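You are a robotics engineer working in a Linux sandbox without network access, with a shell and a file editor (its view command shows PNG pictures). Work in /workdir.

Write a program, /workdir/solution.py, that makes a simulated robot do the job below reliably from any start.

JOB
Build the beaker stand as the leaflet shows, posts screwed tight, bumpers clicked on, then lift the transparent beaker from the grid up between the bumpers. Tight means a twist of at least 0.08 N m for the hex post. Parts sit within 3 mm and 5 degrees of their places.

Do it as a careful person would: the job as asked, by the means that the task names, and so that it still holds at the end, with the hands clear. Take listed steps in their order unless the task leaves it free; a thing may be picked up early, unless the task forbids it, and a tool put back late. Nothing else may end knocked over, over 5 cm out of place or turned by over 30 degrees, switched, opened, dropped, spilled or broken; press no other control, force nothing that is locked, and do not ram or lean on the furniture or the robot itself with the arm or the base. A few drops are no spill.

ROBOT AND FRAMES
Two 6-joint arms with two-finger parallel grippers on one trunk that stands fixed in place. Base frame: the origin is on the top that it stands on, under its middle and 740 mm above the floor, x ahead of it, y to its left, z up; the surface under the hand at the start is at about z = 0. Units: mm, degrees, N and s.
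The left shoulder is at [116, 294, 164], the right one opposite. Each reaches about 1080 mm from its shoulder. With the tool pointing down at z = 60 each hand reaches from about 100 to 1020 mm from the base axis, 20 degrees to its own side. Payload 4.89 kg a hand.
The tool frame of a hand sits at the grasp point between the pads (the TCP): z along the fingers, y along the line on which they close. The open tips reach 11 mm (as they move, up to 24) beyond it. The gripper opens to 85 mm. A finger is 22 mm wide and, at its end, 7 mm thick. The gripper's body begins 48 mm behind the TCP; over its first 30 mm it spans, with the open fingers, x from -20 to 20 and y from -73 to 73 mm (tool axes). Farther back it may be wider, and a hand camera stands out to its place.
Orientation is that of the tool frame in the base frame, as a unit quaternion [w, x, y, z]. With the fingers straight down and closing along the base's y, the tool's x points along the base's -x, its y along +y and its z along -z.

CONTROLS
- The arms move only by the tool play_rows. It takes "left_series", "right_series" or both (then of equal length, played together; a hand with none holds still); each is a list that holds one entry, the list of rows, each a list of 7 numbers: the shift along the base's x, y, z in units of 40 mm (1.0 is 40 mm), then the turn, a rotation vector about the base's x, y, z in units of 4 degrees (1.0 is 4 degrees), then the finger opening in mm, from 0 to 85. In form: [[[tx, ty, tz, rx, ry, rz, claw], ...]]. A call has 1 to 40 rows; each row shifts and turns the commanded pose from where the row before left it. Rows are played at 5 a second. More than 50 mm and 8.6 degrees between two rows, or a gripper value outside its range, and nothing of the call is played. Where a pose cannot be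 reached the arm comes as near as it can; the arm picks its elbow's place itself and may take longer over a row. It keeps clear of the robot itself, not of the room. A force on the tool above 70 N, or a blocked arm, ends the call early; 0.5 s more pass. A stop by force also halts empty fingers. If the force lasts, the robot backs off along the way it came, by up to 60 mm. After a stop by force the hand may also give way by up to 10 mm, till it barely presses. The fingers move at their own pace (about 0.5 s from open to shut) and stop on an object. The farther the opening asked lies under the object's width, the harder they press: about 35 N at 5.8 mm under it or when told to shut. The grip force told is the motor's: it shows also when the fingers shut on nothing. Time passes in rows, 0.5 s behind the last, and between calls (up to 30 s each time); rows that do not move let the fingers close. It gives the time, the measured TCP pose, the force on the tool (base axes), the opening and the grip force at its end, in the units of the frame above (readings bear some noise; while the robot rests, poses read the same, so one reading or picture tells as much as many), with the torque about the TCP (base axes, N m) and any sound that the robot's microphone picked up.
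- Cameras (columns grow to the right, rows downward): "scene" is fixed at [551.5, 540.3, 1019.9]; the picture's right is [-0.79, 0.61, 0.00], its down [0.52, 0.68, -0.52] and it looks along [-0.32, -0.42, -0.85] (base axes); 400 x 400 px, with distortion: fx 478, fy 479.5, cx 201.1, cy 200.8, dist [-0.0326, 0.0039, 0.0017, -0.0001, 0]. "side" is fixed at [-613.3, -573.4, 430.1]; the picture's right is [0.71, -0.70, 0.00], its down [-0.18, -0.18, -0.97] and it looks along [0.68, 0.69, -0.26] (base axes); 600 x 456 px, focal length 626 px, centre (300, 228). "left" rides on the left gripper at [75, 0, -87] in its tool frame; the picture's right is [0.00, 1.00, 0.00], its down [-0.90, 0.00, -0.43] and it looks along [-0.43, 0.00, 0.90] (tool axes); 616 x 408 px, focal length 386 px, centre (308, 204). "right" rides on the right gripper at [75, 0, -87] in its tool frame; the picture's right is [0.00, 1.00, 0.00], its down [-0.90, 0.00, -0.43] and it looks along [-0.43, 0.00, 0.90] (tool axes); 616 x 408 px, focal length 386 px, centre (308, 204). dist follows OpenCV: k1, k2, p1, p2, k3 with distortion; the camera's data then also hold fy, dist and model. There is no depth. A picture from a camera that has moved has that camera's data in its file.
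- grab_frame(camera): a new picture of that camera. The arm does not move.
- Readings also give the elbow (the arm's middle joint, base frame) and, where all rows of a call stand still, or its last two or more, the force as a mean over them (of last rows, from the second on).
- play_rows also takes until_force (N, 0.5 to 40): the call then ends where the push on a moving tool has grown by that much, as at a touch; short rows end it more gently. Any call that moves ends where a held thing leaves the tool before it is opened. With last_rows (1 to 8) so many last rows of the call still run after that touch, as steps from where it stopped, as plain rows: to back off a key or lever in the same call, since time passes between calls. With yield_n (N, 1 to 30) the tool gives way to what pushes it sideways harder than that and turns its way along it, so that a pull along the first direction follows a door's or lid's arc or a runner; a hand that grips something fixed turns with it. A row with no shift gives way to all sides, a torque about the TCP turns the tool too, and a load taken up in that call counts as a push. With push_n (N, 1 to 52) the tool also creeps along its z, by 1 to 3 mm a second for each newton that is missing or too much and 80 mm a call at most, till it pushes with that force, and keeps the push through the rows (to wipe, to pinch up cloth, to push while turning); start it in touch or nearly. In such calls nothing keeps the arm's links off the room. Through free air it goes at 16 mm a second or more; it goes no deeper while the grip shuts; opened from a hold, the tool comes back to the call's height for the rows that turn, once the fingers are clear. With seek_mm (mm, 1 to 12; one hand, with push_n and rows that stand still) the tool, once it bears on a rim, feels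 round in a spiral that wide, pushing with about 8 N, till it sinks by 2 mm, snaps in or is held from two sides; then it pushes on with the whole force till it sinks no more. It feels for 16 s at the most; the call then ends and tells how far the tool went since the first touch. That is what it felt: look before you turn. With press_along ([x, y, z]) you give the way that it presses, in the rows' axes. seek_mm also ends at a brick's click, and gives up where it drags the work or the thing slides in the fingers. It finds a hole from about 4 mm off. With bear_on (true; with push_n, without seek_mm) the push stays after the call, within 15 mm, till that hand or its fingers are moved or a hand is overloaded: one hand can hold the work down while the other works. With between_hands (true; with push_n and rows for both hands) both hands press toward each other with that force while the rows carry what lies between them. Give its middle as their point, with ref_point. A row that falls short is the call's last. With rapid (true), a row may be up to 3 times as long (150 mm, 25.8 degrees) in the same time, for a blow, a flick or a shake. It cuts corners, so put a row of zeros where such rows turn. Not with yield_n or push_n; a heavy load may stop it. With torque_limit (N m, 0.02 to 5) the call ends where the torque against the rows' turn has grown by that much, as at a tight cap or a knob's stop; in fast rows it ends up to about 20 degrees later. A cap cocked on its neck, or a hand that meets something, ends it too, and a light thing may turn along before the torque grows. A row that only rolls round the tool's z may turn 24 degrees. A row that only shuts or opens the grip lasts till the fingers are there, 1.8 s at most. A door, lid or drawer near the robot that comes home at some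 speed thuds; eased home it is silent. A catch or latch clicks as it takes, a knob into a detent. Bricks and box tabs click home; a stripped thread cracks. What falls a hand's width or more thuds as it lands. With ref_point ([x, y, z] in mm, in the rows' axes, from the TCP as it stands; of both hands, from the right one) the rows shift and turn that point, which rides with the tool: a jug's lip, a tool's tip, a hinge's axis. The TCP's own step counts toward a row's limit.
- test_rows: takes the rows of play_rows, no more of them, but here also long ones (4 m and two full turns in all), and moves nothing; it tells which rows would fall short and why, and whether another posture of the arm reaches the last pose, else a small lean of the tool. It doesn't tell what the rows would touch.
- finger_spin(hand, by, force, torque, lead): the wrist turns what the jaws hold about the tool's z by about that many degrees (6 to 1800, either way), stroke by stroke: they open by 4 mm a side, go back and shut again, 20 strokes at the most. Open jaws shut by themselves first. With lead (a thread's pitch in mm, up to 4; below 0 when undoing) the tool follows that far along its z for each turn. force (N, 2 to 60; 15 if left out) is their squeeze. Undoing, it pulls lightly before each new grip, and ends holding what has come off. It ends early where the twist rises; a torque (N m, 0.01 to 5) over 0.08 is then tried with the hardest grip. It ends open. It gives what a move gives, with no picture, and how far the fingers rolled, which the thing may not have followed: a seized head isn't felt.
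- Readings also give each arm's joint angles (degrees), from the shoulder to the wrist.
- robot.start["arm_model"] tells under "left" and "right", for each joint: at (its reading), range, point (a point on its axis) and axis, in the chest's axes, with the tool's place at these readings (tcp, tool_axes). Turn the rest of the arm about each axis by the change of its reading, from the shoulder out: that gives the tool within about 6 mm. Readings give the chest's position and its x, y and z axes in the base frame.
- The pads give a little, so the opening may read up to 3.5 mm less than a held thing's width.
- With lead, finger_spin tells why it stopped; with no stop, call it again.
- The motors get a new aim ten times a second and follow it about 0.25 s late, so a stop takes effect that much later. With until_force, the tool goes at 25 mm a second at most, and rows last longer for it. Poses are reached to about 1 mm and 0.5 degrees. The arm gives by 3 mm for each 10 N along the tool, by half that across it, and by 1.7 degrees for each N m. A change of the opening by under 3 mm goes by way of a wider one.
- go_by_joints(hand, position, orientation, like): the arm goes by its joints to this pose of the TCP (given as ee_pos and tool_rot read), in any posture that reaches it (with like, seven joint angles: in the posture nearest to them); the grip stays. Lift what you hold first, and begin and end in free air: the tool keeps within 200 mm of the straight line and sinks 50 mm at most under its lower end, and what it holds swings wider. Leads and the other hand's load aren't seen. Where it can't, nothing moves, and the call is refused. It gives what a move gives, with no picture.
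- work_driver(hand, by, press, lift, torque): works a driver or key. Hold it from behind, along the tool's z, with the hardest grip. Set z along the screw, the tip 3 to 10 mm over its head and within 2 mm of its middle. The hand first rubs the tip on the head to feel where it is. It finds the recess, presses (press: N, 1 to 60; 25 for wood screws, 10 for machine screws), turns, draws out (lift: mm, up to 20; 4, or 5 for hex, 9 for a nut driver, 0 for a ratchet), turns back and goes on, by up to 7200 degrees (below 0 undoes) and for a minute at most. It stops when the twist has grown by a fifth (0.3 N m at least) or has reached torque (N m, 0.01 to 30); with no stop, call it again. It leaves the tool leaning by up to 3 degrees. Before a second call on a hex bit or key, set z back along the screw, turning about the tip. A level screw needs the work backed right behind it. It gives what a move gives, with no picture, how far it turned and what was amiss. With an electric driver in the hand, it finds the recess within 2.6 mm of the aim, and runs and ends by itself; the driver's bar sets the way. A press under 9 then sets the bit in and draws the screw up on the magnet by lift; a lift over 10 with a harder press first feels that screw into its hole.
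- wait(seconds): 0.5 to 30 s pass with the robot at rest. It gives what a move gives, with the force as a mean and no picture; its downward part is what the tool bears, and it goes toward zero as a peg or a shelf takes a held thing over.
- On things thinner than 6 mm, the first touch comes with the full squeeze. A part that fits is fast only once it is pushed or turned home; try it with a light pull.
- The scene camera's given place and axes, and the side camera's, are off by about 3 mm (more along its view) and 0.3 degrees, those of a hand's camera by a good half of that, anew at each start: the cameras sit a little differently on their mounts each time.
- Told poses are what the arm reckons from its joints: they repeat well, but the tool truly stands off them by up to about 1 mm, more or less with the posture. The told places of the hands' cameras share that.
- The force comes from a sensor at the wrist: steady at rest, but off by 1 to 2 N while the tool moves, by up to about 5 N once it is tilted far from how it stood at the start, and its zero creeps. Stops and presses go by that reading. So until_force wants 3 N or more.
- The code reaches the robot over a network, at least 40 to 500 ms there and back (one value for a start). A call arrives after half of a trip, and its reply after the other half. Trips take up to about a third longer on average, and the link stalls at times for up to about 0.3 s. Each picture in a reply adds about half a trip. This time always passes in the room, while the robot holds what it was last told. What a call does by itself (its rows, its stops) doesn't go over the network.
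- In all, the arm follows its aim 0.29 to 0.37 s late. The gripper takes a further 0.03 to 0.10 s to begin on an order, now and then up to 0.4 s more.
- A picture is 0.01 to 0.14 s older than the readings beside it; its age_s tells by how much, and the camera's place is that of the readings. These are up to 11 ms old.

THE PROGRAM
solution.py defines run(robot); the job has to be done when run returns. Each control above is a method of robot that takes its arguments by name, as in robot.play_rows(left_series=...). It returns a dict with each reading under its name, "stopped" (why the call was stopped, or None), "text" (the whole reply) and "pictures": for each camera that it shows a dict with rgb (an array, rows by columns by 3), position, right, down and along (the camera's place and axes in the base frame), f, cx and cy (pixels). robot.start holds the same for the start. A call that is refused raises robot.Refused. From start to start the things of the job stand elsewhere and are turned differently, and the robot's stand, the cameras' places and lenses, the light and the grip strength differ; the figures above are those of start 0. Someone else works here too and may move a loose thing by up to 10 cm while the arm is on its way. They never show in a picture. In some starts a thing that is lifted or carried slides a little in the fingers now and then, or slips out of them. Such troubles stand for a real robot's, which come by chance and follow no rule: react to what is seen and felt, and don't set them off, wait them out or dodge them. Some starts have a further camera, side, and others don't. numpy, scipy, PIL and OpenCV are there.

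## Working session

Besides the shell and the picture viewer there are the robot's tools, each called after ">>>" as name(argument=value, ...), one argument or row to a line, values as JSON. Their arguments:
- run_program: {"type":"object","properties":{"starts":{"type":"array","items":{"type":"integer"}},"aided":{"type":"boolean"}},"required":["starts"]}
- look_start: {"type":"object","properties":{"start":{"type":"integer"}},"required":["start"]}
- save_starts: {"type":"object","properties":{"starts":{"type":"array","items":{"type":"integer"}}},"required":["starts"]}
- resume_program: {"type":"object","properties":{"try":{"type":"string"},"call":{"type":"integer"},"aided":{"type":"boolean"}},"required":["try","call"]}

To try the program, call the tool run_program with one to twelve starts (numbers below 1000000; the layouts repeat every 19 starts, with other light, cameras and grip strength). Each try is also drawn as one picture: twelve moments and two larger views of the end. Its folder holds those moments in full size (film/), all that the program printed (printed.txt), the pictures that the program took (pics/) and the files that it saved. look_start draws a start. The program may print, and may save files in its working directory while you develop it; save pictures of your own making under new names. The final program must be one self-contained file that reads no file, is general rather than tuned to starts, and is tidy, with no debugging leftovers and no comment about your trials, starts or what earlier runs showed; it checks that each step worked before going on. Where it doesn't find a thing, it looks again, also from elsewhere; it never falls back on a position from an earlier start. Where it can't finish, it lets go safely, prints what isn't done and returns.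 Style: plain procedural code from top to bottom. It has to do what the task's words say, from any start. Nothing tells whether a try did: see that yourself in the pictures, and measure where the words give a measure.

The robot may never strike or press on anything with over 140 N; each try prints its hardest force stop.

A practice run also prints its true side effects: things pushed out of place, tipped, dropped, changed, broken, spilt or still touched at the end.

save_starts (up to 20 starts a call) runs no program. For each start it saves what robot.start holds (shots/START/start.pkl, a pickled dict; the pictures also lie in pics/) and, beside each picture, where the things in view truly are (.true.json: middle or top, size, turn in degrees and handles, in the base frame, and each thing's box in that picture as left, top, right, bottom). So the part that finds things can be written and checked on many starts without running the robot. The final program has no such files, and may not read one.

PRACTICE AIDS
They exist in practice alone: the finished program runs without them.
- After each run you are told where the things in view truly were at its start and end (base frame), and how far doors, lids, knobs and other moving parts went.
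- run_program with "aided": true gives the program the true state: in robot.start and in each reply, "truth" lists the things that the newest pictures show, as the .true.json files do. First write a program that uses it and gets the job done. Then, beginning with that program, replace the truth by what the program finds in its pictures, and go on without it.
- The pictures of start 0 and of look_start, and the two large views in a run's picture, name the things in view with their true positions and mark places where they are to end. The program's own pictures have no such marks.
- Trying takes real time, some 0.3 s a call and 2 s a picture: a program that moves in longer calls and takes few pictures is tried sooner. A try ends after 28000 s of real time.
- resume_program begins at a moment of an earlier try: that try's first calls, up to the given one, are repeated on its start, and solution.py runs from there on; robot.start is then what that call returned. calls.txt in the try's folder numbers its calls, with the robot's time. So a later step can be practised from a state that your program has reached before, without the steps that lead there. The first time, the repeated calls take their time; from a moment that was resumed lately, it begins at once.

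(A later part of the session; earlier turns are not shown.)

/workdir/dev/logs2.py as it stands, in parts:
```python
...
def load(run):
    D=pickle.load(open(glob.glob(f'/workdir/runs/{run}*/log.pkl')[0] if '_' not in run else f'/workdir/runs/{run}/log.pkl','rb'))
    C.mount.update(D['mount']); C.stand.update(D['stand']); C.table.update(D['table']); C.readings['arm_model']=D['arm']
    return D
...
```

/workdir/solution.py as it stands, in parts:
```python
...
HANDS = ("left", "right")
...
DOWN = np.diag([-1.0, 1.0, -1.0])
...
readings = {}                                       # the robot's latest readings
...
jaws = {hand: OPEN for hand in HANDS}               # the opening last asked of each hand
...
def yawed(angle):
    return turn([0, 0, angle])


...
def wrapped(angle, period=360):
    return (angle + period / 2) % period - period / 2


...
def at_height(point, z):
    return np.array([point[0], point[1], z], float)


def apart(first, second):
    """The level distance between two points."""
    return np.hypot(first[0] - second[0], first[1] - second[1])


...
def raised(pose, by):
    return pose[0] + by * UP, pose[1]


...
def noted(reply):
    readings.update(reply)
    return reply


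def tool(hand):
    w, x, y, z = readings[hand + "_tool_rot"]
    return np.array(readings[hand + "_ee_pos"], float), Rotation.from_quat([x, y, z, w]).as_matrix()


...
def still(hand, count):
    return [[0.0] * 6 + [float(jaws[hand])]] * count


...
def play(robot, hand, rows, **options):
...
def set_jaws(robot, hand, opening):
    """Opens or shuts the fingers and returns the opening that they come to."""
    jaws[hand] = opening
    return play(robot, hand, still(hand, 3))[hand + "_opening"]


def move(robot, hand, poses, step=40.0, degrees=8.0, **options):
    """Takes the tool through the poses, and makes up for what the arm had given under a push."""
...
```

```bash
cd /workdir; cat dev/hook.py; ls runs | tr '\n' ' '; ls runs/033_start51
```

```text
# ======================= dev logging =======================
import pickle, time, sys, traceback
np.set_printoptions(precision=1, suppress=True)
_LOG=[]; _CALLS=[0]; _STACK=[]; _DROP=[]; _RNG=[]; _FAILS=[0]
def _p(*a): print('[%d]'%_CALLS[0],*a,flush=True)
def _fmt(part):
    f=part['frame']; return '%s %s t%.0f y%.0f s%.2f'%(part['kind'],centre_of(part).round(1),tilt(f[1][:,2]),heading(f[1][:,0]),part.get('score',0))
class _R:
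    def __init__(s,r): s.r=r; s.start=r.start; s.Refused=r.Refused
    def __getattr__(s,n):
        def f(**k):
            _CALLS[0]+=1
            if _CALLS[0]>globals().get('RESUME_AT',0)+globals().get('CAP',1400) or time.process_time()>700 or _FAILS[0]>7: raise RuntimeError('dev cap')
            if n=='play_rows' and _DROP:
                h='left' if 'left_series' in k else 'right'
                if h in held and 'lower' not in _STACK and 'put_aside' not in _STACK and any(any(r[:6]) for r in k[h+'_series'][0]):
                    rows=[list(r) for r in k[h+'_series'][0]]
                    if _DROP[0]<len(rows):
                        rows=rows[:_DROP[0]]+[r[:6]+[held[h]['width']+14] for r in (rows[_DROP[0]:]+[[0.0]*7]*3)[:3]]+[[0.0]*7]*4
                        _p('INJECTED DROP',held[h]['kind'],'row',_DROP[0]); _DROP.clear(); k={h+'_series':[rows[-40:]]} if len(rows)<=40 else k
                    else: _DROP[0]-=len(rows)
            r=getattr(s.r,n)(**k)
            if n=='grab_frame':
                h=k['camera']; pic=dict(r['pictures'][h]); pic['rgb']=cv2.imencode('.jpg',np.asarray(pic['rgb']),[cv2.IMWRITE_JPEG_QUALITY,97,cv2.IMWRITE_JPEG_SAMPLING_FACTOR,cv2.IMWRITE_JPEG_SAMPLING_FACTOR_444])[1]
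                _LOG.append(dict(call=_CALLS[0],hand=h,pic=pic,truth=r.get('truth'),stack=list(_STACK),S={a:b for a,b in readings.items() if a not in('pictures','truth','text')},held={a:dict(b) for a,b in held.items()},fitted=list(fitted),loose=list(loose)))
            elif n=='test_rows':
                if 'every row' not in r['text']: _p('  test:',r['text'].replace('\n',' | ')[:150])
            else:
                h='left' if 'left_series' in k or k.get('hand')=='left' else 'right'
                extra=[l[:70] for l in r['text'].split('\n') if l and not l.startswith(('clock','left_','right_','chest')) and 'joints allow' not in l and not l.startswith(('head pan','stops so far'))]
                if extra: _p('  ',_STACK[-1:],h[0],r[h+'_ee_pos'],'F',r[h+'_force'],'o',r[h+'_opening'],extra)
            return r
        return f
def _wrap(name,before=None,after=None):
    g=globals()[name]
    def w(*a,**k):
        _STACK.append(name)
        try:
            if before: before(*a,**k)
            r=g(*a,**k)
            if after: after(r,*a,**k)
            return r
        finally: _STACK.pop()
    globals()[name]=w
def _held(hand):
    f=held[hand]['frame']; return '%s %s ax %s w%.1f'%(held[hand]['kind'],f[0],np.round(f[1][:,2],3).tolist(),held[hand]['width'])
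def _tool(hand):
    p,R=tool(hand); l,y=lean_and_yaw(R); return '%s %s lean %s yaw %.0f'%(hand,p,l[:2],y)
def _state(*a,**k):
    _STATES[_CALLS[0]]=pickle.dumps(dict(mount=mount,stand=stand,table=table,loose=loose,fitted=fitted,held=held,jaws=jaws,nudge=nudge,doubts=doubts,mishaps=mishaps,arm=readings['arm_model']))
_STATES={}
_wrap('find_stand',None,lambda r,robot:_p('stand',[(h,stand[h][0],round(heading(stand[h][1][:,0]),2)) for h in HANDS]))
_wrap('survey',lambda robot,*a:_p('SURVEY',a))
_wrap('take_stock',None,lambda r,views,middle,reach,*k:_p('stock cpu%.0f'%time.process_time(),'; '.join(_fmt(p) for p in loose if apart(centre_of(p),middle)<reach)))
_wrap('fetch',lambda robot,part:(_state(),_p('FETCH t%.0f'%readings['clock'],_fmt(part))))
_wrap('resighted',None,lambda r,views,part,*a:_p('  resighted',_STACK[-2],_fmt(r),'moved',centre_of(r)-centre_of(part)))
_wrap('take_hold',None,lambda r,robot,hand,*a:_p('  hold',_tool(hand),_held(hand)))
_wrap('seat',lambda robot,hand,place:_p('  seat',place),lambda r,robot,hand,place:_p('  seated',_tool(hand),'off',in_hand(hand)['frame'][0]-goal_at(hand,held[hand]['kind'],place)[0],r,'nudge',nudge[hand]))
for _n in ('views_around','grasp','park','hemmed_in','hand_over','put_aside','screw_tight','press_home','recover','lower','hover_over','verify','look_again'):
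    if _n in globals(): _wrap(_n,(lambda n:lambda *a,**k:_p('  '+n))(_n) if _n in('hand_over','put_aside','press_home','recover','verify') else None)
_NAMES={'hex post':'hex post','spacer':'brass spacer','bumper':'guide bumper','plain deck':'plain deck','pinned deck':'pinned deck','beaker':'small transparent beaker'}
def _truth_held(r,robot,hand,*a):
    if held[hand]['kind']=='beaker': return
    T=_LOG[-1]['truth']
    if not T: return _p('  inhand slid',held[hand]['frame'][0]-_BEFORE[0])
    part=dict(held[hand],frame=joined(tool(hand),held[hand]['frame'])); c=centre_of(part)
    own=[t for t in T if t['name']==_NAMES[part['kind']]]
    if own:
        t=min(own,key=lambda t:np.linalg.norm(np.array(t['centre'])-c))
        _p('  inhand',_fmt(part),'slid',held[hand]['frame'][0]-_BEFORE[0],'truth-c',np.array(t['centre'])-c,'yaw',t['yaw'],'tilt',t['tilt'])
_BEFORE=[0]
_wrap('check_hold',lambda robot,hand,*a:_BEFORE.__setitem__(0,held[hand]['frame'][0]),_truth_held)
def _arm_drop(r,robot,hand,part,*a):
    _DROP.clear(); kind=part['kind']; plan=globals().get('DROPS',{})
    if not _RNG: _RNG.append(np.random.default_rng(int(abs(stand['left'][0].sum())*1000)))
    studs=globals().get('STUDS',{})
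    if studs.get(kind,[0,0])[1]>0 and not held[hand]['fallen'] and held[hand]['place'] is None and 'hand_over' not in _STACK and _RNG[0].random()<studs[kind][0]:
        studs[kind][1]-=1; o,R=held[hand]['frame']; up=60+tip_reach(8)+1.5-o[2]
        d=(-tool(hand)[1]@R[:,2])*-1*up/40/4
        _p('INJECTED STUD',kind,up)
        robot.play_rows(**{hand+'_series':[[[0,0,0,0,0,0,34.0]]*3+[[*d.tolist(),0,0,0,34.0]]*4+[[0,0,0,0,0,0,34.0]]*3+[[0.0]*7]*5]})
        noted(robot.play_rows(**{hand+'_series':[[[0.0]*7]]}))
        return
    if globals().get('FORCE_DROP'): return _DROP.append(FORCE_DROP.pop())
    if plan.get(kind,[0,0])[1]>0 and not held[hand]['fallen'] and _RNG[0].random()<plan[kind][0]:
        plan[kind][1]-=1; _DROP.append(int(_RNG[0].integers(10,45 if kind in DECKS else 27)))
_wrap('take_hold',None,_arm_drop)
_wrap('recover',lambda *a:_FAILS.__setitem__(0,_FAILS[0]+1))
_wrap('fit',None,lambda *a:_FAILS.__setitem__(0,0))
_run=run
def run(robot):
    R=_R(robot)
    try:
        if 'RESUME' in globals():
            st=pickle.loads(RESUME); noted(robot.start); readings['arm_model']=st['arm']; _CALLS[0]=RESUME_AT
            for n in ('mount','stand','table','held','jaws','nudge'): globals()[n].update(st[n])
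            loose[:]=st['loose']; fitted[:]=st['fitted']; doubts[:]=st['doubts']
            noted(R.wait(seconds=0.5))
            globals()['get_bearings']=lambda r:None
            bd=build; first=[1]
            def bd2(r,k):
                if missing(k) or not first: first.clear(); bd(r,k)
            globals()['build']=bd2
        _run(R)
    finally:
        pickle.dump(dict(log=_LOG,mount=mount,stand=stand,table=table,states=_STATES,arm=readings.get('arm_model')),open('log.pkl','wb'))
        import resource; print('cpu %.0f pictures %d calls %d rss %d'%(time.process_time(),len(_LOG),_CALLS[0],resource.getrusage(0).ru_maxrss/1024))
        print(' '*1700)
002_start1 003_start1 004_start1 005_start11 006_start11 007_start0 007_start1 007_start13 007_start15 007_start18 007_start6 007_start9 008_start11 009_start11 010_start11 011_start11 012_start11 013_start11 014_start11 014_start6 015_start11 017_start13 017_start2 017_start3 017_start6 018_start9 019_start0 019_start1 019_start18 019_start9 020_start1 021_start0 022_start0 022_start18 023_start0 023_start1 023_start3 023_start4 023_start5 023_start7 023_start8 023_start9 024_start10 025_start12 025_start14 025_start16 025_start17 025_start25 025_start29 025_start4 025_start9 026_start19 026_start20 026_start21 026_start26 026_start30 026_start32 026_start34 026_start37 027_start22 027_start24 027_start27 027_start28 027_start35 027_start38 027_start40 027_start44 028_start40 029_start31 029_start33 029_start36 029_start41 029_start42 029_start47 029_start57 029_start59 030_start39 030_start48 030_start49 030_start51 030_start55 030_start56 030_start66 030_start76 031_start12 031_start20 031_start36 031_start47 031_start49 031_start59 032_start47 032_start49 033_start43 033_start45 033_start49 033_start51 033_start52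 033_start53 034_start100 034_start101 034_start102 034_start103 034_start104 034_start105 034_start106 035_start107 035_start108 035_start109 035_start110 035_start111 035_start112 035_start113 calls.txt
film
film.png
log.pkl
pics
printed.txt
solution.py
```

```bash
cd /workdir; cat > /tmp/postyaw.py <<'E'
import pickle,glob,numpy as np
first=True
for f in sorted(glob.glob('runs/0[23]*/log.pkl')):
    try: L=pickle.load(open(f,'rb'))['log']
    except Exception as e: print(f,e); continue
    tr={}
    for e in L:
        for t in e['truth'] or []:
            if t['name']=='hex post' and abs(t['centre'][2]-51)<0.8 and t['tilt']<3:
                if first: print(t); first=False
                k=(round(t['centre'][0]/10),round(t['centre'][1]/10))
                k=next((q for q in tr if abs(q[0]-k[0])<2 and abs(q[1]-k[1])<2),k)
                tr.setdefault(k,[]).append((e['call'],(t['yaw'])%60-30))
    if tr: print(f[5:-8],' | '.join('%.1f..%.1f'%(v[0][1],v[-1][1]) for v in tr.values()))
E
python3 /tmp/postyaw.py; grep -h -A0 "screw_tight" runs/033_start5[12]/printed.txt | cut -c1-330
```

```text
{'name': 'hex post', 'centre': [319.0, -1.0, 51.0], 'size': [19.0, 22.0, 76.0], 'yaw': 29.0, 'tilt': 0, 'foot_top_z': [13.0, 89.0]}
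022_start0 -1.0..-1.0 | -1.0..-1.0 | 0.0..0.0 | 0.0..0.0
022_start18 1.0..1.0 | 0.0..0.0 | 0.0..0.0 | -4.0..-4.0
023_start0 0.0..0.0 | 1.0..1.0 | 1.0..1.0 | 1.0..1.0
023_start1 1.0..1.0 | 0.0..0.0 | -2.0..-2.0 | 0.0..0.0
023_start3 0.0..0.0 | 0.0..0.0 | 0.0..0.0 | 0.0..0.0
023_start4 0.0..0.0 | 1.0..1.0 | 0.0..0.0 | 0.0..0.0
023_start5 0.0..0.0 | 0.0..0.0 | 0.0..0.0 | 0.0..0.0
023_start7 0.0..0.0 | 0.0..0.0 | 1.0..1.0 | 0.0..0.0
023_start8 0.0..0.0 | 0.0..0.0 | 1.0..1.0 | 1.0..1.0
023_start9 0.0..0.0 | 0.0..0.0 | 0.0..0.0 | 1.0..1.0
025_start12 -16.0..-15.0 | 0.0..0.0 | 0.0..0.0 | 0.0..0.0
025_start14 1.0..1.0 | 6.0..6.0 | 0.0..0.0 | 1.0..1.0
025_start16 -1.0..-1.0 | 0.0..0.0 | 0.0..0.0 | 0.0..0.0
025_start17 0.0..0.0 | 0.0..0.0 | 0.0..0.0 | 0.0..0.0
025_start25 0.0..1.0 | 0.0..0.0 | 0.0..0.0 | 0.0..0.0
025_start29 0.0..0.0 | 0.0..0.0 | 0.0..0.0 | 0.0..0.0
025_start4 0.0..0.0 | 1.0..1.0 | 1.0..1.0 | 0.0..0.0
025_start9 0.0..0.0 | 0.0..0.0 | 1.0..1.0 | 1.0..1.0
026_start20 0.0..0.0 | 1.0..1.0 | 1.0..1.0 | 1.0..1.0
026_start21 0.0..0.0 | 0.0..0.0 | 0.0..0.0 | 0.0..0.0
026_start26 -1.0..-1.0 | 0.0..0.0 | 0.0..0.0 | -1.0..-1.0
026_start30 0.0..0.0 | -1.0..-1.0 | 0.0..0.0 | 0.0..0.0
026_start32 1.0..1.0 | 0.0..0.0 | 0.0..0.0 | 0.0..0.0
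026_start34 0.0..0.0 | 0.0..0.0 | 0.0..0.0 | 0.0..0.0
026_start37 0.0..0.0 | 0.0..0.0 | 0.0..0.0 | -8.0..-8.0
027_start22 0.0..0.0 | -1.0..-1.0 | 0.0..0.0 | 0.0..0.0
027_start24 0.0..0.0 | 0.0..0.0 | 0.0..0.0 | 0.0..0.0
027_start27 0.0..0.0 | 0.0..0.0 | 0.0..0.0 | 0.0..0.0
027_start28 1.0..1.0 | 0.0..0.0 | 1.0..1.0 | 0.0..0.0
027_start35 0.0..0.0 | 1.0..1.0 | 0.0..0.0 | -2.0..-2.0
027_start38 -15.0..-15.0 | 0.0..0.0 | 5.0..5.0 | -1.0..-1.0
027_start40 0.0..0.0 | 0.0..0.0 | 0.0..0.0 | 0.0..0.0
027_start44 1.0..1.0 | 0.0..1.0 | 1.0..1.0 | 0.0..0.0
028_start40 0.0..0.0 | 0.0..0.0 | 0.0..0.0 | 0.0..0.0
029_start31 0.0..0.0 | 0.0..0.0 | 0.0..0.0 | 0.0..0.0
029_start33 0.0..0.0 | -1.0..-1.0 | 1.0..1.0 | 4.0..4.0
029_start36 0.0..0.0 | -4.0..-4.0 | 0.0..0.0 | 0.0..0.0
029_start41 1.0..1.0 | 2.0..2.0 | 1.0..1.0 | 0.0..0.0
029_start42 0.0..0.0 | 1.0..1.0 | 0.0..0.0 | 0.0..0.0
029_start47 0.0..0.0 | 0.0..0.0 | -1.0..-1.0 | 0.0..0.0
029_start57 0.0..0.0 | 0.0..0.0 | 1.0..1.0 | 0.0..0.0
029_start59 2.0..2.0 | 0.0..0.0 | 0.0..0.0 | -1.0..-1.0
030_start39 -1.0..-1.0 | 0.0..1.0 | 1.0..1.0 | 0.0..0.0
030_start48 1.0..1.0 | 0.0..0.0 | -1.0..-1.0 | 1.0..1.0
030_start49 -1.0..-1.0 | 1.0..1.0 | 0.0..0.0 | 2.0..2.0
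030_start51 0.0..0.0 | -1.0..-1.0 | -1.0..-1.0 | 0.0..0.0
030_start55 0.0..0.0 | 0.0..0.0 | 1.0..1.0 | 0.0..0.0
030_start56 0.0..0.0 | 0.0..0.0 | 0.0..0.0 | 0.0..0.0
030_start66 0.0..0.0 | 0.0..0.0 | 0.0..0.0 | 0.0..0.0
030_start76 1.0..1.0 | 0.0..0.0 | 0.0..0.0 | 2.0..2.0
033_start43 0.0..0.0 | 1.0..1.0 | 0.0..0.0 | 0.0..0.0
033_start45 -1.0..-1.0 | 0.0..0.0 | 0.0..0.0 | -1.0..-1.0
033_start49 -1.0..-1.0 | 1.0..1.0 | 0.0..0.0 | 1.0..1.0
033_start51 1.0..1.0 | 22.0..22.0 | -1.0..-1.0 | 0.0..0.0 | -1.0..-1.0
033_start52 0.0..0.0 | 0.0..0.0 | -1.0..-1.0 | 1.0..1.0
033_start53 1.0..1.0 | 1.0..1.0 | 0.0..0.0 | 1.0..1.0
[149]    ['screw_tight'] l [419.2, -50.8, 64.8] F [0.3, 0.0, 0.0] o 28.8 ['fingers rolled: 1030.0', 'strokes: 7']
[150]    ['screw_tight'] l [418.8, -50.6, 64.5] F [0.3, 0.4, 0.1] o 28.8 ['fingers rolled: 37.0', 'strokes: 2', 'stopped: the twist at the wrist rose to the torque asked for']
--
[333]    ['screw_tight'] l [317.3, -50.6, 66.0] F [0.1, 0.3, -0.2] o 28.8 ['fingers rolled: 1040.0', 'strokes: 7']
[334]    ['screw_tight'] l [317.6, -50.8, 65.8] F [0.0, 0.3, -0.1] o 29.2 ['fingers rolled: 27.0', 'strokes: 2', 'stopped: the twist at the wrist rose to the torque asked for']
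--
[364]    ['screw_tight'] l [317.4, 51.1, 65.9] F [0.3, 0.3, -0.5] o 28.8 ['fingers rolled: 1030.0', 'strokes: 7']
[365]    ['screw_tight'] l [317.4, 51.1, 65.5] F [0.1, 0.0, -0.5] o 28.8 ['fingers rolled: 37.0', 'strokes: 2', 'stopped: the twist at the wrist rose to the torque asked for']
--
[410]    ['screw_tight'] r [418.9, 51.0, 65.2] F [0.0, -0.1, -0.5] o 28.8 ['fingers rolled: 1010.0', 'strokes: 7']
[411]    ['screw_tight'] r [419.1, 50.9, 64.8] F [-0.1, -0.4, 0.1] o 29.2 ['fingers rolled: 61.0', 'strokes: 3', 'stopped: the twist at the wrist rose to the torque asked for']
--
[149]    ['screw_tight'] l [419.4, -51.8, 66.7] F [-0.2, 0.1, 0.4] o 28.8 ['fingers rolled: 1030.0', 'strokes: 7']
[150]    ['screw_tight'] l [419.2, -51.7, 66.4] F [-0.6, -0.5, 0.4] o 28.8 ['fingers rolled: 40.0', 'strokes: 2', 'stopped: the twist at the wrist rose to the torque asked for']
--
[180]    ['screw_tight'] l [317.5, -51.8, 65.6] F [-0.4, 0.0, 0.3] o 28.8 ['fingers rolled: 1081.0', 'strokes: 8', 'stopped: the twist at the wrist rose to the torque asked for']
--
[212]    ['screw_tight'] l [318.1, 49.9, 64.7] F [-0.9, 0.0, 0.5] o 28.8 ['fingers rolled: 1030.0', 'strokes: 7']
[213]    ['screw_tight'] l [318.4, 50.0, 64.2] F [-0.8, -0.3, 0.4] o 28.8 ['fingers rolled: 39.0', 'strokes: 2', 'stopped: the twist at the wrist rose to the torque asked for']
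--
[294]    ['screw_tight'] r [418.9, 50.2, 66.9] F [0.0, -0.7, 0.5] o 28.8 ['fingers rolled: 1010.0', 'strokes: 7']
[295]    ['screw_tight'] r [418.7, 50.5, 66.5] F [-0.2, -0.5, 0.1] o 28.8 ['fingers rolled: 61.0', 'strokes: 3', 'stopped: the twist at the wrist rose to the torque asked for']
```

```bash
cd /workdir; grep -n '"hex post": dict' solution.py | cut -c1-200; for r in 025_start12 025_start14 026_start37 027_start38 029_start33 029_start36; do echo == $r; grep -h -E "screw_tight|seated.*|inhand hex" runs/$r/printed.txt | head -18 | cut -c1-210 | sed 's/stopped: the twist at the wrist rose to the torque asked for/TWIST/' | grep -v -E "^\[[4-9][0-9][0-9]\].*seated"; done
```

```text
37:    "hex post": dict(places=CORNERS, height=0.0, turns=range(30, 390, 60), peg=12.0),
536:    "hex post": dict(colour="steel", radius=10.2, body=60.0, length=76.0,
== 025_start12
[172]   inhand hex post [418.4 -50.7  96.6] t0 y-30 s0.00 slid [-0.  0. -0.] truth-c [-0.4 -0.3  1.4] yaw -149.0 tilt 0
[174]   seated left [418.7 -50.4  54.2] lean [-0.3  0. ] yaw -60 off [0.4 0.2 3.2] False nudge [0. 0. 0.]
[177]    ['screw_tight'] l [418.8, -50.8, 65.8] F [1.8, 0.0, -0.8] o 28.8 ['fingers rolled: 1030.0', 'strokes: 7']
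[178]    ['screw_tight'] l [418.7, -51.1, 65.4] F [0.5, 1.0, 0.3] o 29.2 ['fingers rolled: 62.0', 'strokes: 3', 'TWIST']
[203]   inhand hex post [419.3  50.2  96.1] t0 y-30 s0.00 slid [-0.2  0.   1. ] truth-c [ 0.7 -0.2  1.9] yaw -150.0 tilt 0
[206]   inhand hex post [418.8  50.8  61. ] t1 y-30 s0.00 slid [ 0.2  0.  -1. ] truth-c [ 0.2 -0.8  1. ] yaw -150.0 tilt 0
[207]   seated left [420.2  47.8  59.4] lean [10.3  5.6] yaw -60 off [-0.2  0.2  7.4] False nudge [ 0.2 -0.2  0. ]
[210]    ['screw_tight'] l [418.3, 50.8, 65.4] F [0.9, 0.2, 0.8] o 28.8 ['fingers rolled: 1020.0', 'strokes: 7']
[211]    ['screw_tight'] l [419.3, 50.9, 65.1] F [-0.1, 0.3, 0.7] o 28.8 ['fingers rolled: 40.0', 'strokes: 2', 'TWIST']
[236]   inhand hex post [317.2 -50.5  96.3] t0 y-30 s0.00 slid [ 0. -0.  0.] truth-c [ 0.8 -0.5  1.7] yaw -150.0 tilt 0
[238]   seated left [317.4 -50.9  53.7] lean [ 0.1 -0.1] yaw -60 off [-0.2  0.6  2.8] False nudge [ 0.5 -0.1  0. ]
[241]    ['screw_tight'] l [317.7, -50.8, 65.3] F [0.9, 0.4, 0.6] o 28.8 ['fingers rolled: 1040.0', 'strokes: 7']
[242]    ['screw_tight'] l [318.0, -50.7, 65.3] F [0.9, 1.7, 0.8] o 28.8 ['fingers rolled: 30.0', 'strokes: 2', 'TWIST']
[267]   inhand hex post [318.5  50.9  97.2] t0 y-90 s0.00 slid [ 0.  0. -0.] truth-c [0.5 0.1 1.8] yaw 150.0 tilt 0
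[269]   seated left [317.5  50.5  53.9] lean [0.2 0.1] yaw -60 off [-0.8  0.1  2.9] False nudge [ 0.9 -0.2  0. ]
[272]    ['screw_tight'] l [317.2, 50.8, 66.3] F [0.6, 0.8, 0.2] o 28.8 ['fingers rolled: 1030.0', 'strokes: 7']
[273]    ['screw_tight'] l [317.0, 50.9, 65.8] F [1.1, 0.5, 0.6] o 28.8 ['fingers rolled: 40.0', 'strokes: 2', 'TWIST']
[312]   seated left [299.3   0.7 113.1] lean [ 6.2 -3.4] yaw -90 off [-0.6  0.5 -0. ] False nudge [ 0.5 -0.3  0. ]
== 025_start14
[144]   inhand hex post [420.1 -50.4  97.1] t0 y-30 s0.00 slid [-0. -0. -0.] truth-c [-0.1  0.4  0.9] yaw -150.0 tilt 0
[147]   inhand hex post [420.4 -50.3  60.5] t0 y-29 s0.00 slid [ 0. -0.  0.] truth-c [-0.4 -0.7  0.5] yaw -149.0 tilt 0
[148]   seated left [414.9 -42.7  55.5] lean [-10.4  -5.7] yaw -60 off [-0.6 -0.1  2.7] False nudge [0. 0. 0.]
[152]    ['screw_tight'] l [419.4, -50.5, 65.2] F [0.2, 0.3, -0.8] o 28.9 ['fingers rolled: 1030.0', 'strokes: 7']
[153]    ['screw_tight'] l [419.4, -50.5, 64.8] F [1.0, 0.3, -0.5] o 28.9 ['fingers rolled: 38.0', 'strokes: 2', 'TWIST']
[178]   inhand hex post [317.7 -50.5  92.9] t0 y90 s0.00 slid [-0.8  0.   3.9] truth-c [-0.7 -0.5  2.1] yaw -30.0 tilt 0
[180]   seated left [319.6 -47.3  58.2] lean [-10.5   6. ] yaw 60 off [0.  0.7 1.7] False nudge [-0.2 -0.   0. ]
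[183]    ['screw_tight'] l [317.6, -50.6, 65.3] F [0.5, 0.2, -0.4] o 28.9 ['fingers rolled: 1096.0', 'strokes: 8', 'TWIST']
[208]   inhand hex post [317.8  50.7  97.5] t0 y30 s0.00 slid [0. 0. 0.] truth-c [-0.8  0.3  1.5] yaw -91.0 tilt 0
[210]   seated left [318.3  50.   53.9] lean [0.6 0.3] yaw -60 off [ 0.4 -0.2  2.8] False nudge [-0.4  0.1  0. ]
[213]    ['screw_tight'] l [317.4, 50.9, 66.6] F [0.8, -0.1, -0.7] o 28.9 ['fingers rolled: 1030.0', 'strokes: 7']
[214]    ['screw_tight'] l [317.4, 50.9, 66.3] F [1.1, 0.7, -1.0] o 28.9 ['fingers rolled: 38.0', 'strokes: 2', 'TWIST']
[239]   inhand hex post [419.4  51.4  97.8] t0 y30 s0.00 slid [0. 0. 0.] truth-c [-1.4 -0.4  1.2] yaw -90.0 tilt 0
[241]   seated left [419.3  51.2  54.6] lean [ 0. -0.] yaw 0 off [ 0.5 -0.   3.4] False nudge [-0.4  0.1  0. ]
[244]    ['screw_tight'] l [419.4, 51.4, 65.9] F [0.9, 0.7, -1.3] o 28.9 ['fingers rolled: 1024.0', 'strokes: 8', 'TWIST']
[287]   seated left [437.2  -2.8 102.2] lean [9.8 1.1] yaw -90 off [ 0.3 -0.3  0.1] False nudge [-0.2  0.2  0. ]
[328]   seated left [422.2 -52.9 130.5] lean [8.2 8.7] yaw -44 off [-0.2  0.  -0.6] False nudge [-0.2  0.2  0. ]
[356]   seated left [419.2  51.  112.9] lean [-0.2 -0.2] yaw -44 off [ 0.2 -0.5  0.7] False nudge [-0.2  0.2  0. ]
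== 026_start37
[172]   inhand hex post [418.8 -99.7  97.8] t0 y-30 s0.00 slid [ 0.  0. -1.] truth-c [ 0.2  0.7 -0.8] yaw -150.0 tilt 0
[174]   seated left [ 419.  -101.3   55.2] lean [0.2 0.3] yaw -60 off [-0.6 -0.5  4.1] False nudge [0. 0. 0.]
[177]    ['screw_tight'] l [418.7, -100.6, 65.9] F [-0.7, 0.0, 0.5] o 28.9 ['fingers rolled: 1030.0', 'strokes: 7']
[178]    ['screw_tight'] l [418.8, -100.7, 66.0] F [-0.5, -0.2, 0.1] o 29.3 ['fingers rolled: 38.0', 'strokes: 2', 'TWIST']
[203]   inhand hex post [ 318.5 -100.9   70.1] t0 y-30 s0.00 slid [ 0. -0. 27.] truth-c [-0.5  0.9  1.9] yaw -149.0 tilt 2
[205]   seated left [ 317.8 -102.    81.8] lean [-0.1 -0.1] yaw -60 off [ 0.4 -1.1  3.3] False nudge [-0.3 -0.   0. ]
[208]    ['screw_tight'] l [317.5, -101.1, 66.0] F [-0.4, 0.0, -0.1] o 28.9 ['fingers rolled: 1040.0', 'strokes: 7']
[209]    ['screw_tight'] l [317.2, -100.9, 65.8] F [-0.6, -0.2, 0.0] o 28.9 ['fingers rolled: 28.0', 'strokes: 2', 'TWIST']
[234]   inhand hex post [317.7   0.5  96.8] t0 y30 s0.00 slid [0. 0. 0.] truth-c [-0.7  0.5  0.2] yaw -90.0 tilt 0
[236]   seated left [317.    0.3  55.3] lean [-0.1 -0.4] yaw -60 off [-0.1 -0.2  3.7] False nudge [-0.4 -0.   0. ]
[239]    ['screw_tight'] l [317.2, 0.7, 65.4] F [-0.4, 0.1, 0.0] o 28.9 ['fingers rolled: 1030.0', 'strokes: 7']
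[240]    ['screw_tight'] l [316.3, 0.8, 65.4] F [-0.3, 0.1, -0.2] o 28.9 ['fingers rolled: 38.0', 'strokes: 2', 'TWIST']
[267]   inhand hex post [493.3 -39.8 208. ] t44 y-107 s0.00 slid [1.  0.5 0.4] truth-c [-0.3 -1.2 -0. ] yaw 60.0 tilt 45
[280]   inhand hex post [420.1   1.1  97.3] t0 y-150 s0.00 slid [ 0. -0.  1.] truth-c [-1.1 -1.1  0.7] yaw 21.0 tilt 1
[282]   seated right [419.6   1.1  73.2] lean [0.  0.2] yaw 60 off [0.1 0.3 3.2] False nudge [0. 0. 0.]
[285]    ['screw_tight'] r [419.4, 1.1, 66.6] F [-0.5, 0.7, -0.7] o 30.0 ['fingers rolled: 1080.0', 'strokes: 7']
[286]    ['screw_tight'] r [419.5, 1.1, 66.5] F [-1.1, 0.1, -0.2] o 29.3 ['fingers rolled: 0.0', 'strokes: 2', 'TWIST']
[329]   seated left [436.1 -50.4 102.1] lean [-0.2  1.1] yaw -90 off [ 0.1 -0.5  0.6] False nudge [-0.9  0.   0. ]
== 027_start38
[205]   inhand hex post [318.4  -1.   98.2] t0 y-30 s0.00 slid [ 0. -0.  0.] truth-c [-0.4  0.   0.8] yaw -150.0 tilt 0
[207]   seated left [318.4  -1.1  56.6] lean [0.2 0. ] yaw -60 off [0.  0.4 5. ] False nudge [0. 0. 0.]
[210]    ['screw_tight'] l [318.7, -1.0, 64.9] F [-0.1, 0.1, -0.1] o 28.8 ['fingers rolled: 1030.0', 'strokes: 7']
[211]    ['screw_tight'] l [318.5, -0.9, 64.5] F [0.3, 0.4, -0.4] o 28.8 ['fingers rolled: 61.0', 'strokes: 3', 'TWIST']
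[236]   inhand hex post [217.   -0.9  97.6] t0 y-30 s0.00 slid [0. 0. 0.] truth-c [ 0.  -0.1  0.4] yaw 30.0 tilt 0
[238]   seated left [217.4  -1.2  54.1] lean [0.1 0.1] yaw -60 off [ 0.4 -0.4  3.3] False nudge [0.2 0.1 0. ]
[241]    ['screw_tight'] l [216.9, -0.9, 66.3] F [0.0, 0.1, 0.2] o 28.8 ['fingers rolled: 1040.0', 'strokes: 7']
[242]    ['screw_tight'] l [216.9, -1.0, 66.0] F [0.1, -0.6, 0.1] o 28.8 ['fingers rolled: 29.0', 'strokes: 2', 'TWIST']
[300]    ['screw_tight'] l [318.9, 100.8, 64.3] F [-0.4, -0.4, 0.1] o 28.8 ['fingers rolled: 1030.0', 'strokes: 7']
[301]    ['screw_tight'] l [318.2, 100.7, 64.5] F [0.0, -0.4, 0.1] o 28.8 ['fingers rolled: 39.0', 'strokes: 2', 'TWIST']
[326]   inhand hex post [216.9 101.5  98.3] t0 y29 s0.00 slid [-0.  0. -1.] truth-c [ 0.1 -0.5 -0.3] yaw -91.0 tilt 0
[328]   seated left [217.5 100.1  54.1] lean [-0.2 -0. ] yaw -61 off [ 0.  -0.2  4.1] False nudge [-0.2  0.   0. ]
[331]    ['screw_tight'] l [217.2, 100.9, 66.5] F [-0.4, 0.4, 0.2] o 28.8 ['fingers rolled: 1030.0', 'strokes: 7']
[332]    ['screw_tight'] l [217.0, 101.0, 66.3] F [-0.6, 0.3, 0.2] o 28.8 ['fingers rolled: 39.0', 'strokes: 2', 'TWIST']
== 029_start33
[147]   inhand hex post [204.3  96.   74.7] t0 y-30 s0.00 slid [ 0.6 -0.   2.9] truth-c [0.7 0.  1.3] yaw -150.0 tilt 0
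[175]   inhand hex post [418.3 -51.8  92. ] t0 y30 s0.00 slid [-1.  -0.   4.9] truth-c [ 0.7 -0.2  1. ] yaw -90.0 tilt 0
[177]   seated left [421.3 -50.8  60.3] lean [ 0.2 12.1] yaw -0 off [0.1 0.5 3. ] False nudge [0. 0. 0.]
[180]    ['screw_tight'] l [418.1, -51.3, 65.3] F [0.3, 0.1, 0.5] o 29.1 ['fingers rolled: 1035.0', 'strokes: 8', 'TWIST']
[205]   inhand hex post [316.1 -51.4  96.5] t0 y-30 s0.00 slid [ 0.  0. -0.] truth-c [0.9 0.4 1.5] yaw -150.0 tilt 0
[207]   seated left [316.6 -51.1  53.9] lean [-0.1 -0.2] yaw -60 off [0.1 0.1 2.9] False nudge [ 0. -0.  0.]
[210]    ['screw_tight'] l [316.1, -51.8, 65.7] F [0.6, 0.1, -0.6] o 29.1 ['fingers rolled: 1040.0', 'strokes: 7']
[211]    ['screw_tight'] l [316.5, -50.8, 65.2] F [0.6, 0.4, 0.1] o 29.1 ['fingers rolled: 29.0', 'strokes: 2', 'TWIST']
[236]   inhand hex post [317.2  51.3  99.5] t0 y-30 s0.00 slid [-0. -0. -2.] truth-c [ 0.8 -0.3 -0.5] yaw -149.0 tilt 0
[238]   seated left [316.7  50.7  53.8] lean [ 0.  -0.2] yaw -60 off [-0.2  0.3  4.6] False nudge [0. 0. 0.]
[241]    ['screw_tight'] l [316.8, 50.7, 66.7] F [0.3, 0.0, 0.1] o 29.1 ['fingers rolled: 1030.0', 'strokes: 7']
[242]    ['screw_tight'] l [317.1, 50.7, 66.6] F [0.7, 0.5, 0.4] o 29.1 ['fingers rolled: 39.0', 'strokes: 2', 'TWIST']
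[267]   inhand hex post [418.4  50.8  96.8] t0 y90 s0.00 slid [-0. -0.  0.] truth-c [0.6 0.2 1.2] yaw -90.0 tilt 0
[269]   seated left [418.2  50.8  54.4] lean [-0.2 -0.1] yaw 0 off [-0.6  0.3  3.3] False nudge [0.2 0.  0. ]
[272]    ['screw_tight'] l [418.8, 51.0, 64.5] F [1.3, 0.0, 0.9] o 29.6 ['fingers rolled: 1040.0', 'strokes: 8', 'TWIST']
[359]   seated left [436.8 -27.  107.4] lean [41.1  3.4] yaw -90 off [-0.1  0.1  0.6] False nudge [0.3 0.3 0. ]
[399]   seated left [424.8 -57.6 128.8] lean [9.1 8.7] yaw -45 off [-0.3  0.4 -0.1] False nudge [0.3 0.3 0. ]
== 029_start36
[144]   inhand hex post [417.7 -50.7  96.5] t0 y-30 s0.00 slid [ 0.  0. -0.] truth-c [  2.3  -3.3 -15.5] yaw -150.0 tilt 8
[147]   inhand hex post [417.4 -50.6  78. ] t0 y-30 s0.00 slid [ 0.  0. -0.] truth-c [  2.6  -3.4 -15. ] yaw -150.0 tilt 9
[155]   inhand hex post [418.1 -50.9  66. ] t0 y-30 s0.00 slid [ 0.1 -0.  31. ] truth-c [ 2.9 -3.1 16. ] yaw -150.0 tilt 8
[157]   seated left [417.9 -50.8  78.7] lean [-0.2 -0.1] yaw -60 off [ 0.1  0.1 -3. ] False nudge [0. 0. 0.]
[160]    ['screw_tight'] l [417.8, -50.3, 68.6] F [-0.4, -0.6, -0.5] o 0.0 ['fingers rolled: 0.0', 'strokes: 0', 'stopped: the jaws are shut, and hold nothing']
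[161]    ['screw_tight'] l [417.8, -50.3, 68.6] F [-0.6, -0.7, -0.2] o 0.0 ['fingers rolled: 0.0', 'strokes: 0', 'stopped: the jaws are shut, and hold nothing']
[162]    ['screw_tight'] l [417.8, -50.3, 68.6] F [-0.2, -0.5, -0.1] o 0.0 ['fingers rolled: 0.0', 'strokes: 0', 'stopped: the jaws are shut, and hold nothing']
[201]   inhand hex post [ 503.1 -262.6   49. ] t88 y88 s0.00 slid [-2.5  1.4  3. ] truth-c [-1.1 -2.4  1. ] yaw 90.0 tilt 89
[231]   inhand hex post [418.  -49.9  97.8] t0 y30 s0.00 slid [-0.  0.  0.] truth-c [ 1.  -0.1  0.2] yaw -90.0 tilt 0
[233]   seated left [416.2 -47.9  70.5] lean [-10.7  -6.3] yaw -60 off [0.1 0.2 3.6] False nudge [0. 0. 0.]
[236]    ['screw_tight'] l [417.5, -51.4, 66.4] F [-0.9, -1.5, -0.3] o 28.8 ['fingers rolled: 1030.0', 'strokes: 7']
[237]    ['screw_tight'] l [417.8, -51.4, 66.7] F [-0.6, -0.2, 0.4] o 28.8 ['fingers rolled: 40.0', 'strokes: 2', 'TWIST']
[297]    ['screw_tight'] r [316.7, -50.8, 65.3] F [-0.7, -0.9, 0.0] o 28.8 ['fingers rolled: 1070.0', 'strokes: 7']
[298]    ['screw_tight'] r [316.9, -50.5, 65.2] F [-0.3, -1.1, -0.1] o 28.8 ['fingers rolled: 1.0', 'strokes: 2', 'TWIST']
[325]   inhand hex post [416.2  50.9  98.2] t0 y-30 s0.00 slid [ 0.  0. -1.] truth-c [ 0.8  0.1 -0.2] yaw -150.0 tilt 0
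[327]   seated left [418.4  50.2  54. ] lean [-0.1  0.1] yaw -60 off [0.7 0.  4. ] False nudge [ 0.1 -0.4  0. ]
[330]    ['screw_tight'] l [418.6, 50.1, 66.1] F [-1.0, -1.1, -0.8] o 28.8 ['fingers rolled: 1020.0', 'strokes: 7']
[331]    ['screw_tight'] l [418.7, 50.1, 65.8] F [-0.8, -0.9, -0.6] o 28.8 ['fingers rolled: 39.0', 'strokes: 2', 'TWIST']
```

```bash
cd /workdir; sed -n 1,260p solution.py; sed -n 240,250p runs/035_start109/calls.txt
```

```text
"""Builds the beaker stand of the leaflet and lifts the beaker onto it.

Lengths are in mm and angles in degrees. A frame or pose is a pair (origin, rotation matrix).
A part is a dict with its kind, its frame and the score of the sighting. The frame of a post,
spacer, bumper or beaker sits under the middle of its foot; that of a deck on its top face.
"""
import cv2
import numpy as np
from scipy.optimize import least_squares
from scipy.spatial import cKDTree
from scipy.spatial.transform import Rotation
from scipy.stats import siegelslopes

HANDS = ("left", "right")
OTHER = {"left": "right", "right": "left"}
SIDE = {"left": 1, "right": -1}
UP = np.array([0.0, 0.0, 1.0])
DOWN = np.diag([-1.0, 1.0, -1.0])
CAMERA_AT = np.array([75.0, 0.0, -87.0])
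CAMERA_LEAN = 25.5
OPEN = 85.0
SLIDE = 35.0        # the room left under a carried part, in case it slides in the fingers
SWING = 90.0        # the same for the beaker, which may swing down about its handle

PITCH = 12.7
PLATE_TOP = 12.7
PLATE_NODES = np.array([(i, j) for i in range(-6, 7) for j in range(-15, 7)])
DECK_NODES = np.array([(i, j) for i in range(-5, 6) for j in range(-5, 6)
                       if (abs(i), abs(j)) != (4, 4)])
CORNERS = 4 * PITCH * np.array([(1, -1), (1, 1), (-1, -1), (-1, 1)])
PINS = 41.9 * np.array([(1, 0), (0, 1), (0, -1), (-1, 0)])
MIDDLE = np.zeros((1, 2))

# The leaflet's steps in their order: where the parts go on the stand and how high above the base
# plate, the turns they may have there, and the height of the stud, pin or rim they pass on the way.
STEPS = {
    "hex post": dict(places=CORNERS, height=0.0, turns=range(30, 390, 60), peg=12.0),
    "plain deck": dict(places=MIDDLE, height=63.0, turns=(0, 180), peg=16.0),
    "spacer": dict(places=CORNERS, height=63.0, turns=range(0, 360, 15), peg=13.0),
    "pinned deck": dict(places=MIDDLE, height=126.0, turns=(0, 180), peg=9.0),
    "bumper": dict(places=PINS, height=127.8, turns=range(0, 360, 15), peg=11.5),
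    "beaker": dict(places=MIDDLE, height=126.0, turns=(45,), peg=23.0),
}
SMALL = ("hex post", "spacer", "bumper")
DECKS = ("plain deck", "pinned deck")

readings = {}                                       # the robot's latest readings
mount = {hand: np.zeros(6) for hand in HANDS}       # each hand camera's mounting error
stand = {}                                          # the stand's frame, as each hand reckons it
nudge = {hand: np.zeros(3) for hand in HANDS}       # where each hand feels the stand, less that
table = dict(surveys=0)                             # its bare spots and the fixed things on it
loose, fitted = [], []                              # the parts lying about and those built in
doubts = []                                         # the sightings that have led to nothing
tried = []                                          # the tool's poses at the holds tried so far
mishaps = []                                        # where a hand has lost or met something
jaws = {hand: OPEN for hand in HANDS}               # the opening last asked of each hand
held = {}                                           # the part in each hand, in the tool's frame


class Trouble(Exception):
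    """A step that did not work out."""


# ---------------------------------------------------------------- geometry

def unit(v):
    v = np.asarray(v, float)
    return v / np.maximum(np.linalg.norm(v, axis=-1, keepdims=True), 1e-9)


def turn(vector):
    return Rotation.from_rotvec(np.array(vector, float), degrees=True).as_matrix()


def turn_vector(matrix):
    return Rotation.from_matrix(matrix).as_rotvec(degrees=True)


def yawed(angle):
    return turn([0, 0, angle])


def heading(v):
    return np.degrees(np.arctan2(v[1], v[0]))


def wrapped(angle, period=360):
    return (angle + period / 2) % period - period / 2


def tilt(axis):
    return np.degrees(np.arccos(np.clip(axis[2], -1, 1)))


def aligning(first, second):
    """The least rotation that takes the first direction to the second."""
    return Rotation.align_vectors([second], [first])[0].as_matrix()


def swing(axis):
    """The rotation vector that takes the vertical to this axis."""
    return unit(np.cross(UP, axis)) * tilt(axis)


def lean_and_yaw(rot):
    lean = swing(-rot[:, 2])
    return lean, heading((turn(-lean) @ rot @ DOWN)[:, 0])


def at_height(point, z):
    return np.array([point[0], point[1], z], float)


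def apart(first, second):
    """The level distance between two points."""
    return np.hypot(first[0] - second[0], first[1] - second[1])


def lifted(xy, z=0.0):
    xy = np.asarray(xy, float)
    return np.concatenate([xy, np.full(xy.shape[:-1] + (1,), z)], axis=-1)


def mesh(*ranges):
    return np.stack(np.meshgrid(*ranges, indexing="ij"), axis=-1)


def grid(*ranges):
    return mesh(*ranges).reshape(-1, len(ranges))


def placed(frame, points):
    """Points given in a frame, in the base frame."""
    return frame[0] + np.asarray(points, float) @ frame[1].T


def within(frame, points):
    return (np.asarray(points, float) - frame[0]) @ frame[1]


def joined(outer, inner):
    """A frame that is given in the outer frame, in the base frame."""
    return placed(outer, inner[0]), outer[1] @ inner[1]


def inverse(frame):
    return -frame[0] @ frame[1], frame[1].T


def raised(pose, by):
    return pose[0] + by * UP, pose[1]


def backed(pose, by):
    return pose[0] - by * pose[1][:, 2], pose[1]


# ------------------------------------------------------------------ motion

def noted(reply):
    readings.update(reply)
    return reply


def tool(hand):
    w, x, y, z = readings[hand + "_tool_rot"]
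    return np.array(readings[hand + "_ee_pos"], float), Rotation.from_quat([x, y, z, w]).as_matrix()


def arm_normal(hand, position, rot):
    """The level direction to the left of the plane in which the arm bends at this pose."""
    wrist = position - 242 * rot[:, 2] - readings["arm_model"][hand]["point"][0]
    offset = np.degrees(np.arcsin(min(1, 127 / np.hypot(wrist[0], wrist[1]))))
    return yawed(heading(wrist) + SIDE[hand] * offset)[:, 1]


def wrist_roll(hand, position, rot):
    """About what the last joint reads at this pose."""
    across = arm_normal(hand, position, rot) @ rot
    return SIDE[hand] * np.degrees(np.arctan2(-across[0], across[1]))


def poses_between(hand, start, end, step, degrees):
    """Poses along a straight line, turning the way that the wrist's range allows."""
    (lean0, yaw0), (lean1, yaw1) = lean_and_yaw(start[1]), lean_and_yaw(end[1])
    shift = end[0] - start[0]
    roll = SIDE[hand] * (wrist_roll(hand, *end) - wrist_roll(hand, *start))
    spin = roll + wrapped(yaw1 - yaw0 - roll)
    angle = np.hypot(spin, np.linalg.norm(lean1 - lean0))
    count = max(1, int(np.ceil(max(np.linalg.norm(shift) / step, angle / degrees))))
    return [(start[0] + shift * s, turn(lean0 + (lean1 - lean0) * s) @ yawed(yaw0 + spin * s) @ DOWN)
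            for s in np.linspace(0, 1, count + 1)]


def still(hand, count):
    return [[0.0] * 6 + [float(jaws[hand])]] * count


def rows_through(hand, poses, step, degrees):
    """The rows that take the tool through these poses, with a halt at each."""
    rows = []
    for start, end in zip([tool(hand)] + poses, poses):
        way = poses_between(hand, start, end, step, degrees)
        rows += [[*((b[0] - a[0]) / 40).tolist(), *(turn_vector(b[1] @ a[1].T) / 4).tolist(), float(jaws[hand])]
                 for a, b in zip(way, way[1:])] + still(hand, 1)
    return rows


def check_grip(hand):
    """Makes sure that the held part has neither fallen nor slid so far that it hangs by its stud."""
    part, opening = held[hand], readings[hand + "_opening"]
    if opening > 0.6 * part["width"]:
        return
    if opening < 4:
        del held[hand]
        mishaps.append(tool(hand)[0])
        raise Trouble(f"the {part['kind']} slipped out of the fingers")
    origin, rot = part["frame"]
    if part["kind"] in SMALL and not part["fallen"]:
        origin = origin + rot[:, 2] * ((tip_reach(opening) - origin[2]) / rot[2, 2] - KINDS[part["kind"]]["body"])
    part.update(frame=(origin, rot), width=opening)
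    raise Trouble(f"the {part['kind']} has slid to the finger tips")


def play(robot, hand, rows, **options):
    for first in range(0, len(rows), 40):
        reply = noted(robot.play_rows(**{hand + "_series": [rows[first:first + 40]]}, **options))
        if hand in held:
            check_grip(hand)
        if reply["stopped"]:
            break
    return reply


def set_jaws(robot, hand, opening):
    """Opens or shuts the fingers and returns the opening that they come to."""
    jaws[hand] = opening
    return play(robot, hand, still(hand, 3))[hand + "_opening"]


def move(robot, hand, poses, step=40.0, degrees=8.0, **options):
    """Takes the tool through the poses, and makes up for what the arm had given under a push."""
    reply = play(robot, hand, rows_through(hand, poses, step, degrees), **options)
    if not reply["stopped"] and 2 < np.linalg.norm(tool(hand)[0] - poses[-1][0]) < 10:
        reply = play(robot, hand, rows_through(hand, poses[-1:], 3, degrees), until_force=8)
    if np.linalg.norm(tool(hand)[0] - poses[-1][0]) > 4:
        mishaps.append(tool(hand)[0])
        raise Trouble(f"the {hand} hand stopped short: {reply['stopped'] or 'it is held back'}")


def in_reach(robot, hand, poses, step=200):
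    """Whether the arm can follow the way through the poses, tested in steps of at least this length."""
    rows = rows_through(hand, poses, step, step / 5)
    if len(rows) > 40:
        return in_reach(robot, hand, poses, 1.3 * step)
    return "every row is in reach" in robot.test_rows(**{hand + "_series": [rows]})["text"]


def camera_pose(target, distance, yaw, lean=0.0):
    """The tool pose whose camera looks at the target, leaning forward by that much."""
240 646.9 s play_rows
241 648.6 s play_rows
242 650.8 s play_rows
243 720.9 s finger_spin
244 723.4 s play_rows
245 723.7 s test_rows
246 724.0 s test_rows
247 724.2 s test_rows
248 724.5 s test_rows
249 727.4 s play_rows
250 727.7 s grab_frame
```

```bash
cd /workdir; cp dev/final_v1.py solution.py; cat >> solution.py <<'E'


def run(robot):
    import pickle
    noted(robot.start)
    readings["arm_model"] = {h: {"point": [np.array(p)]} for h, p in POINT0.items()}
    hand = min(HANDS, key=lambda h: apart(tool(h)[0], (368, 0)))
    jaws[hand] = 36.0
    def post(xy):
        T = [t for t in robot.grab_frame(camera=hand)["truth"] if t["name"] == "hex post" and apart(t["centre"], xy) < 6]
        return T[0] if T else None
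    for xy in ((419, 51), (419, -51), (317, -51), (317, 51)):
        move(robot, hand, [(at_height(xy, 150), DOWN)], step=12, degrees=6)
        t = post(xy); print(xy, t["centre"], t["yaw"])
        rot = yawed(wrapped(t["yaw"] + 90, 60)) @ DOWN
        move(robot, hand, [(at_height(xy, 150), rot), (at_height(xy, 66), rot)], step=8)
        z0 = noted(robot.wait(seconds=0.5))[hand + "_ft_torque"][2]
        set_jaws(robot, hand, 0)
        out = [round(readings[hand + "_ft_torque"][2] - z0, 3)]
        for k in range(16):
            r = play(robot, hand, [[0, 0, 0, 0, 0, -0.5 / 4, 0.0]] + still(hand, 2))
            out.append(round(r[hand + "_ft_torque"][2] - z0, 3))
            if abs(out[-1]) > 0.1 and k > 0: break
        t = post(xy); print(" tighten", out, t and t["yaw"])
        out = []
        for k in range(len(out) + 18):
            r = play(robot, hand, [[0, 0, 0, 0, 0, 0.5 / 4, 0.0]] + still(hand, 2))
            out.append(round(r[hand + "_ft_torque"][2] - z0, 3))
        t = post(xy); print(" undo", out, t and t["yaw"])
        set_jaws(robot, hand, 36.0)
        move(robot, hand, [raised(tool(hand), 84)], step=12)
E
python3 - <<'E'
import pickle
a=pickle.load(open('/workdir/runs/033_start52/log.pkl','rb'))['arm']
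open('/workdir/solution.py','a').write('\nPOINT0 = %r\n'%{h:[float(v) for v in a[h]['point'][0]] for h in ('left','right')})
E
tail -2 solution.py
```

```text
POINT0 = {'left': [60.0, 420.0, 0.0], 'right': [60.0, -420.0, 0.0]}
```

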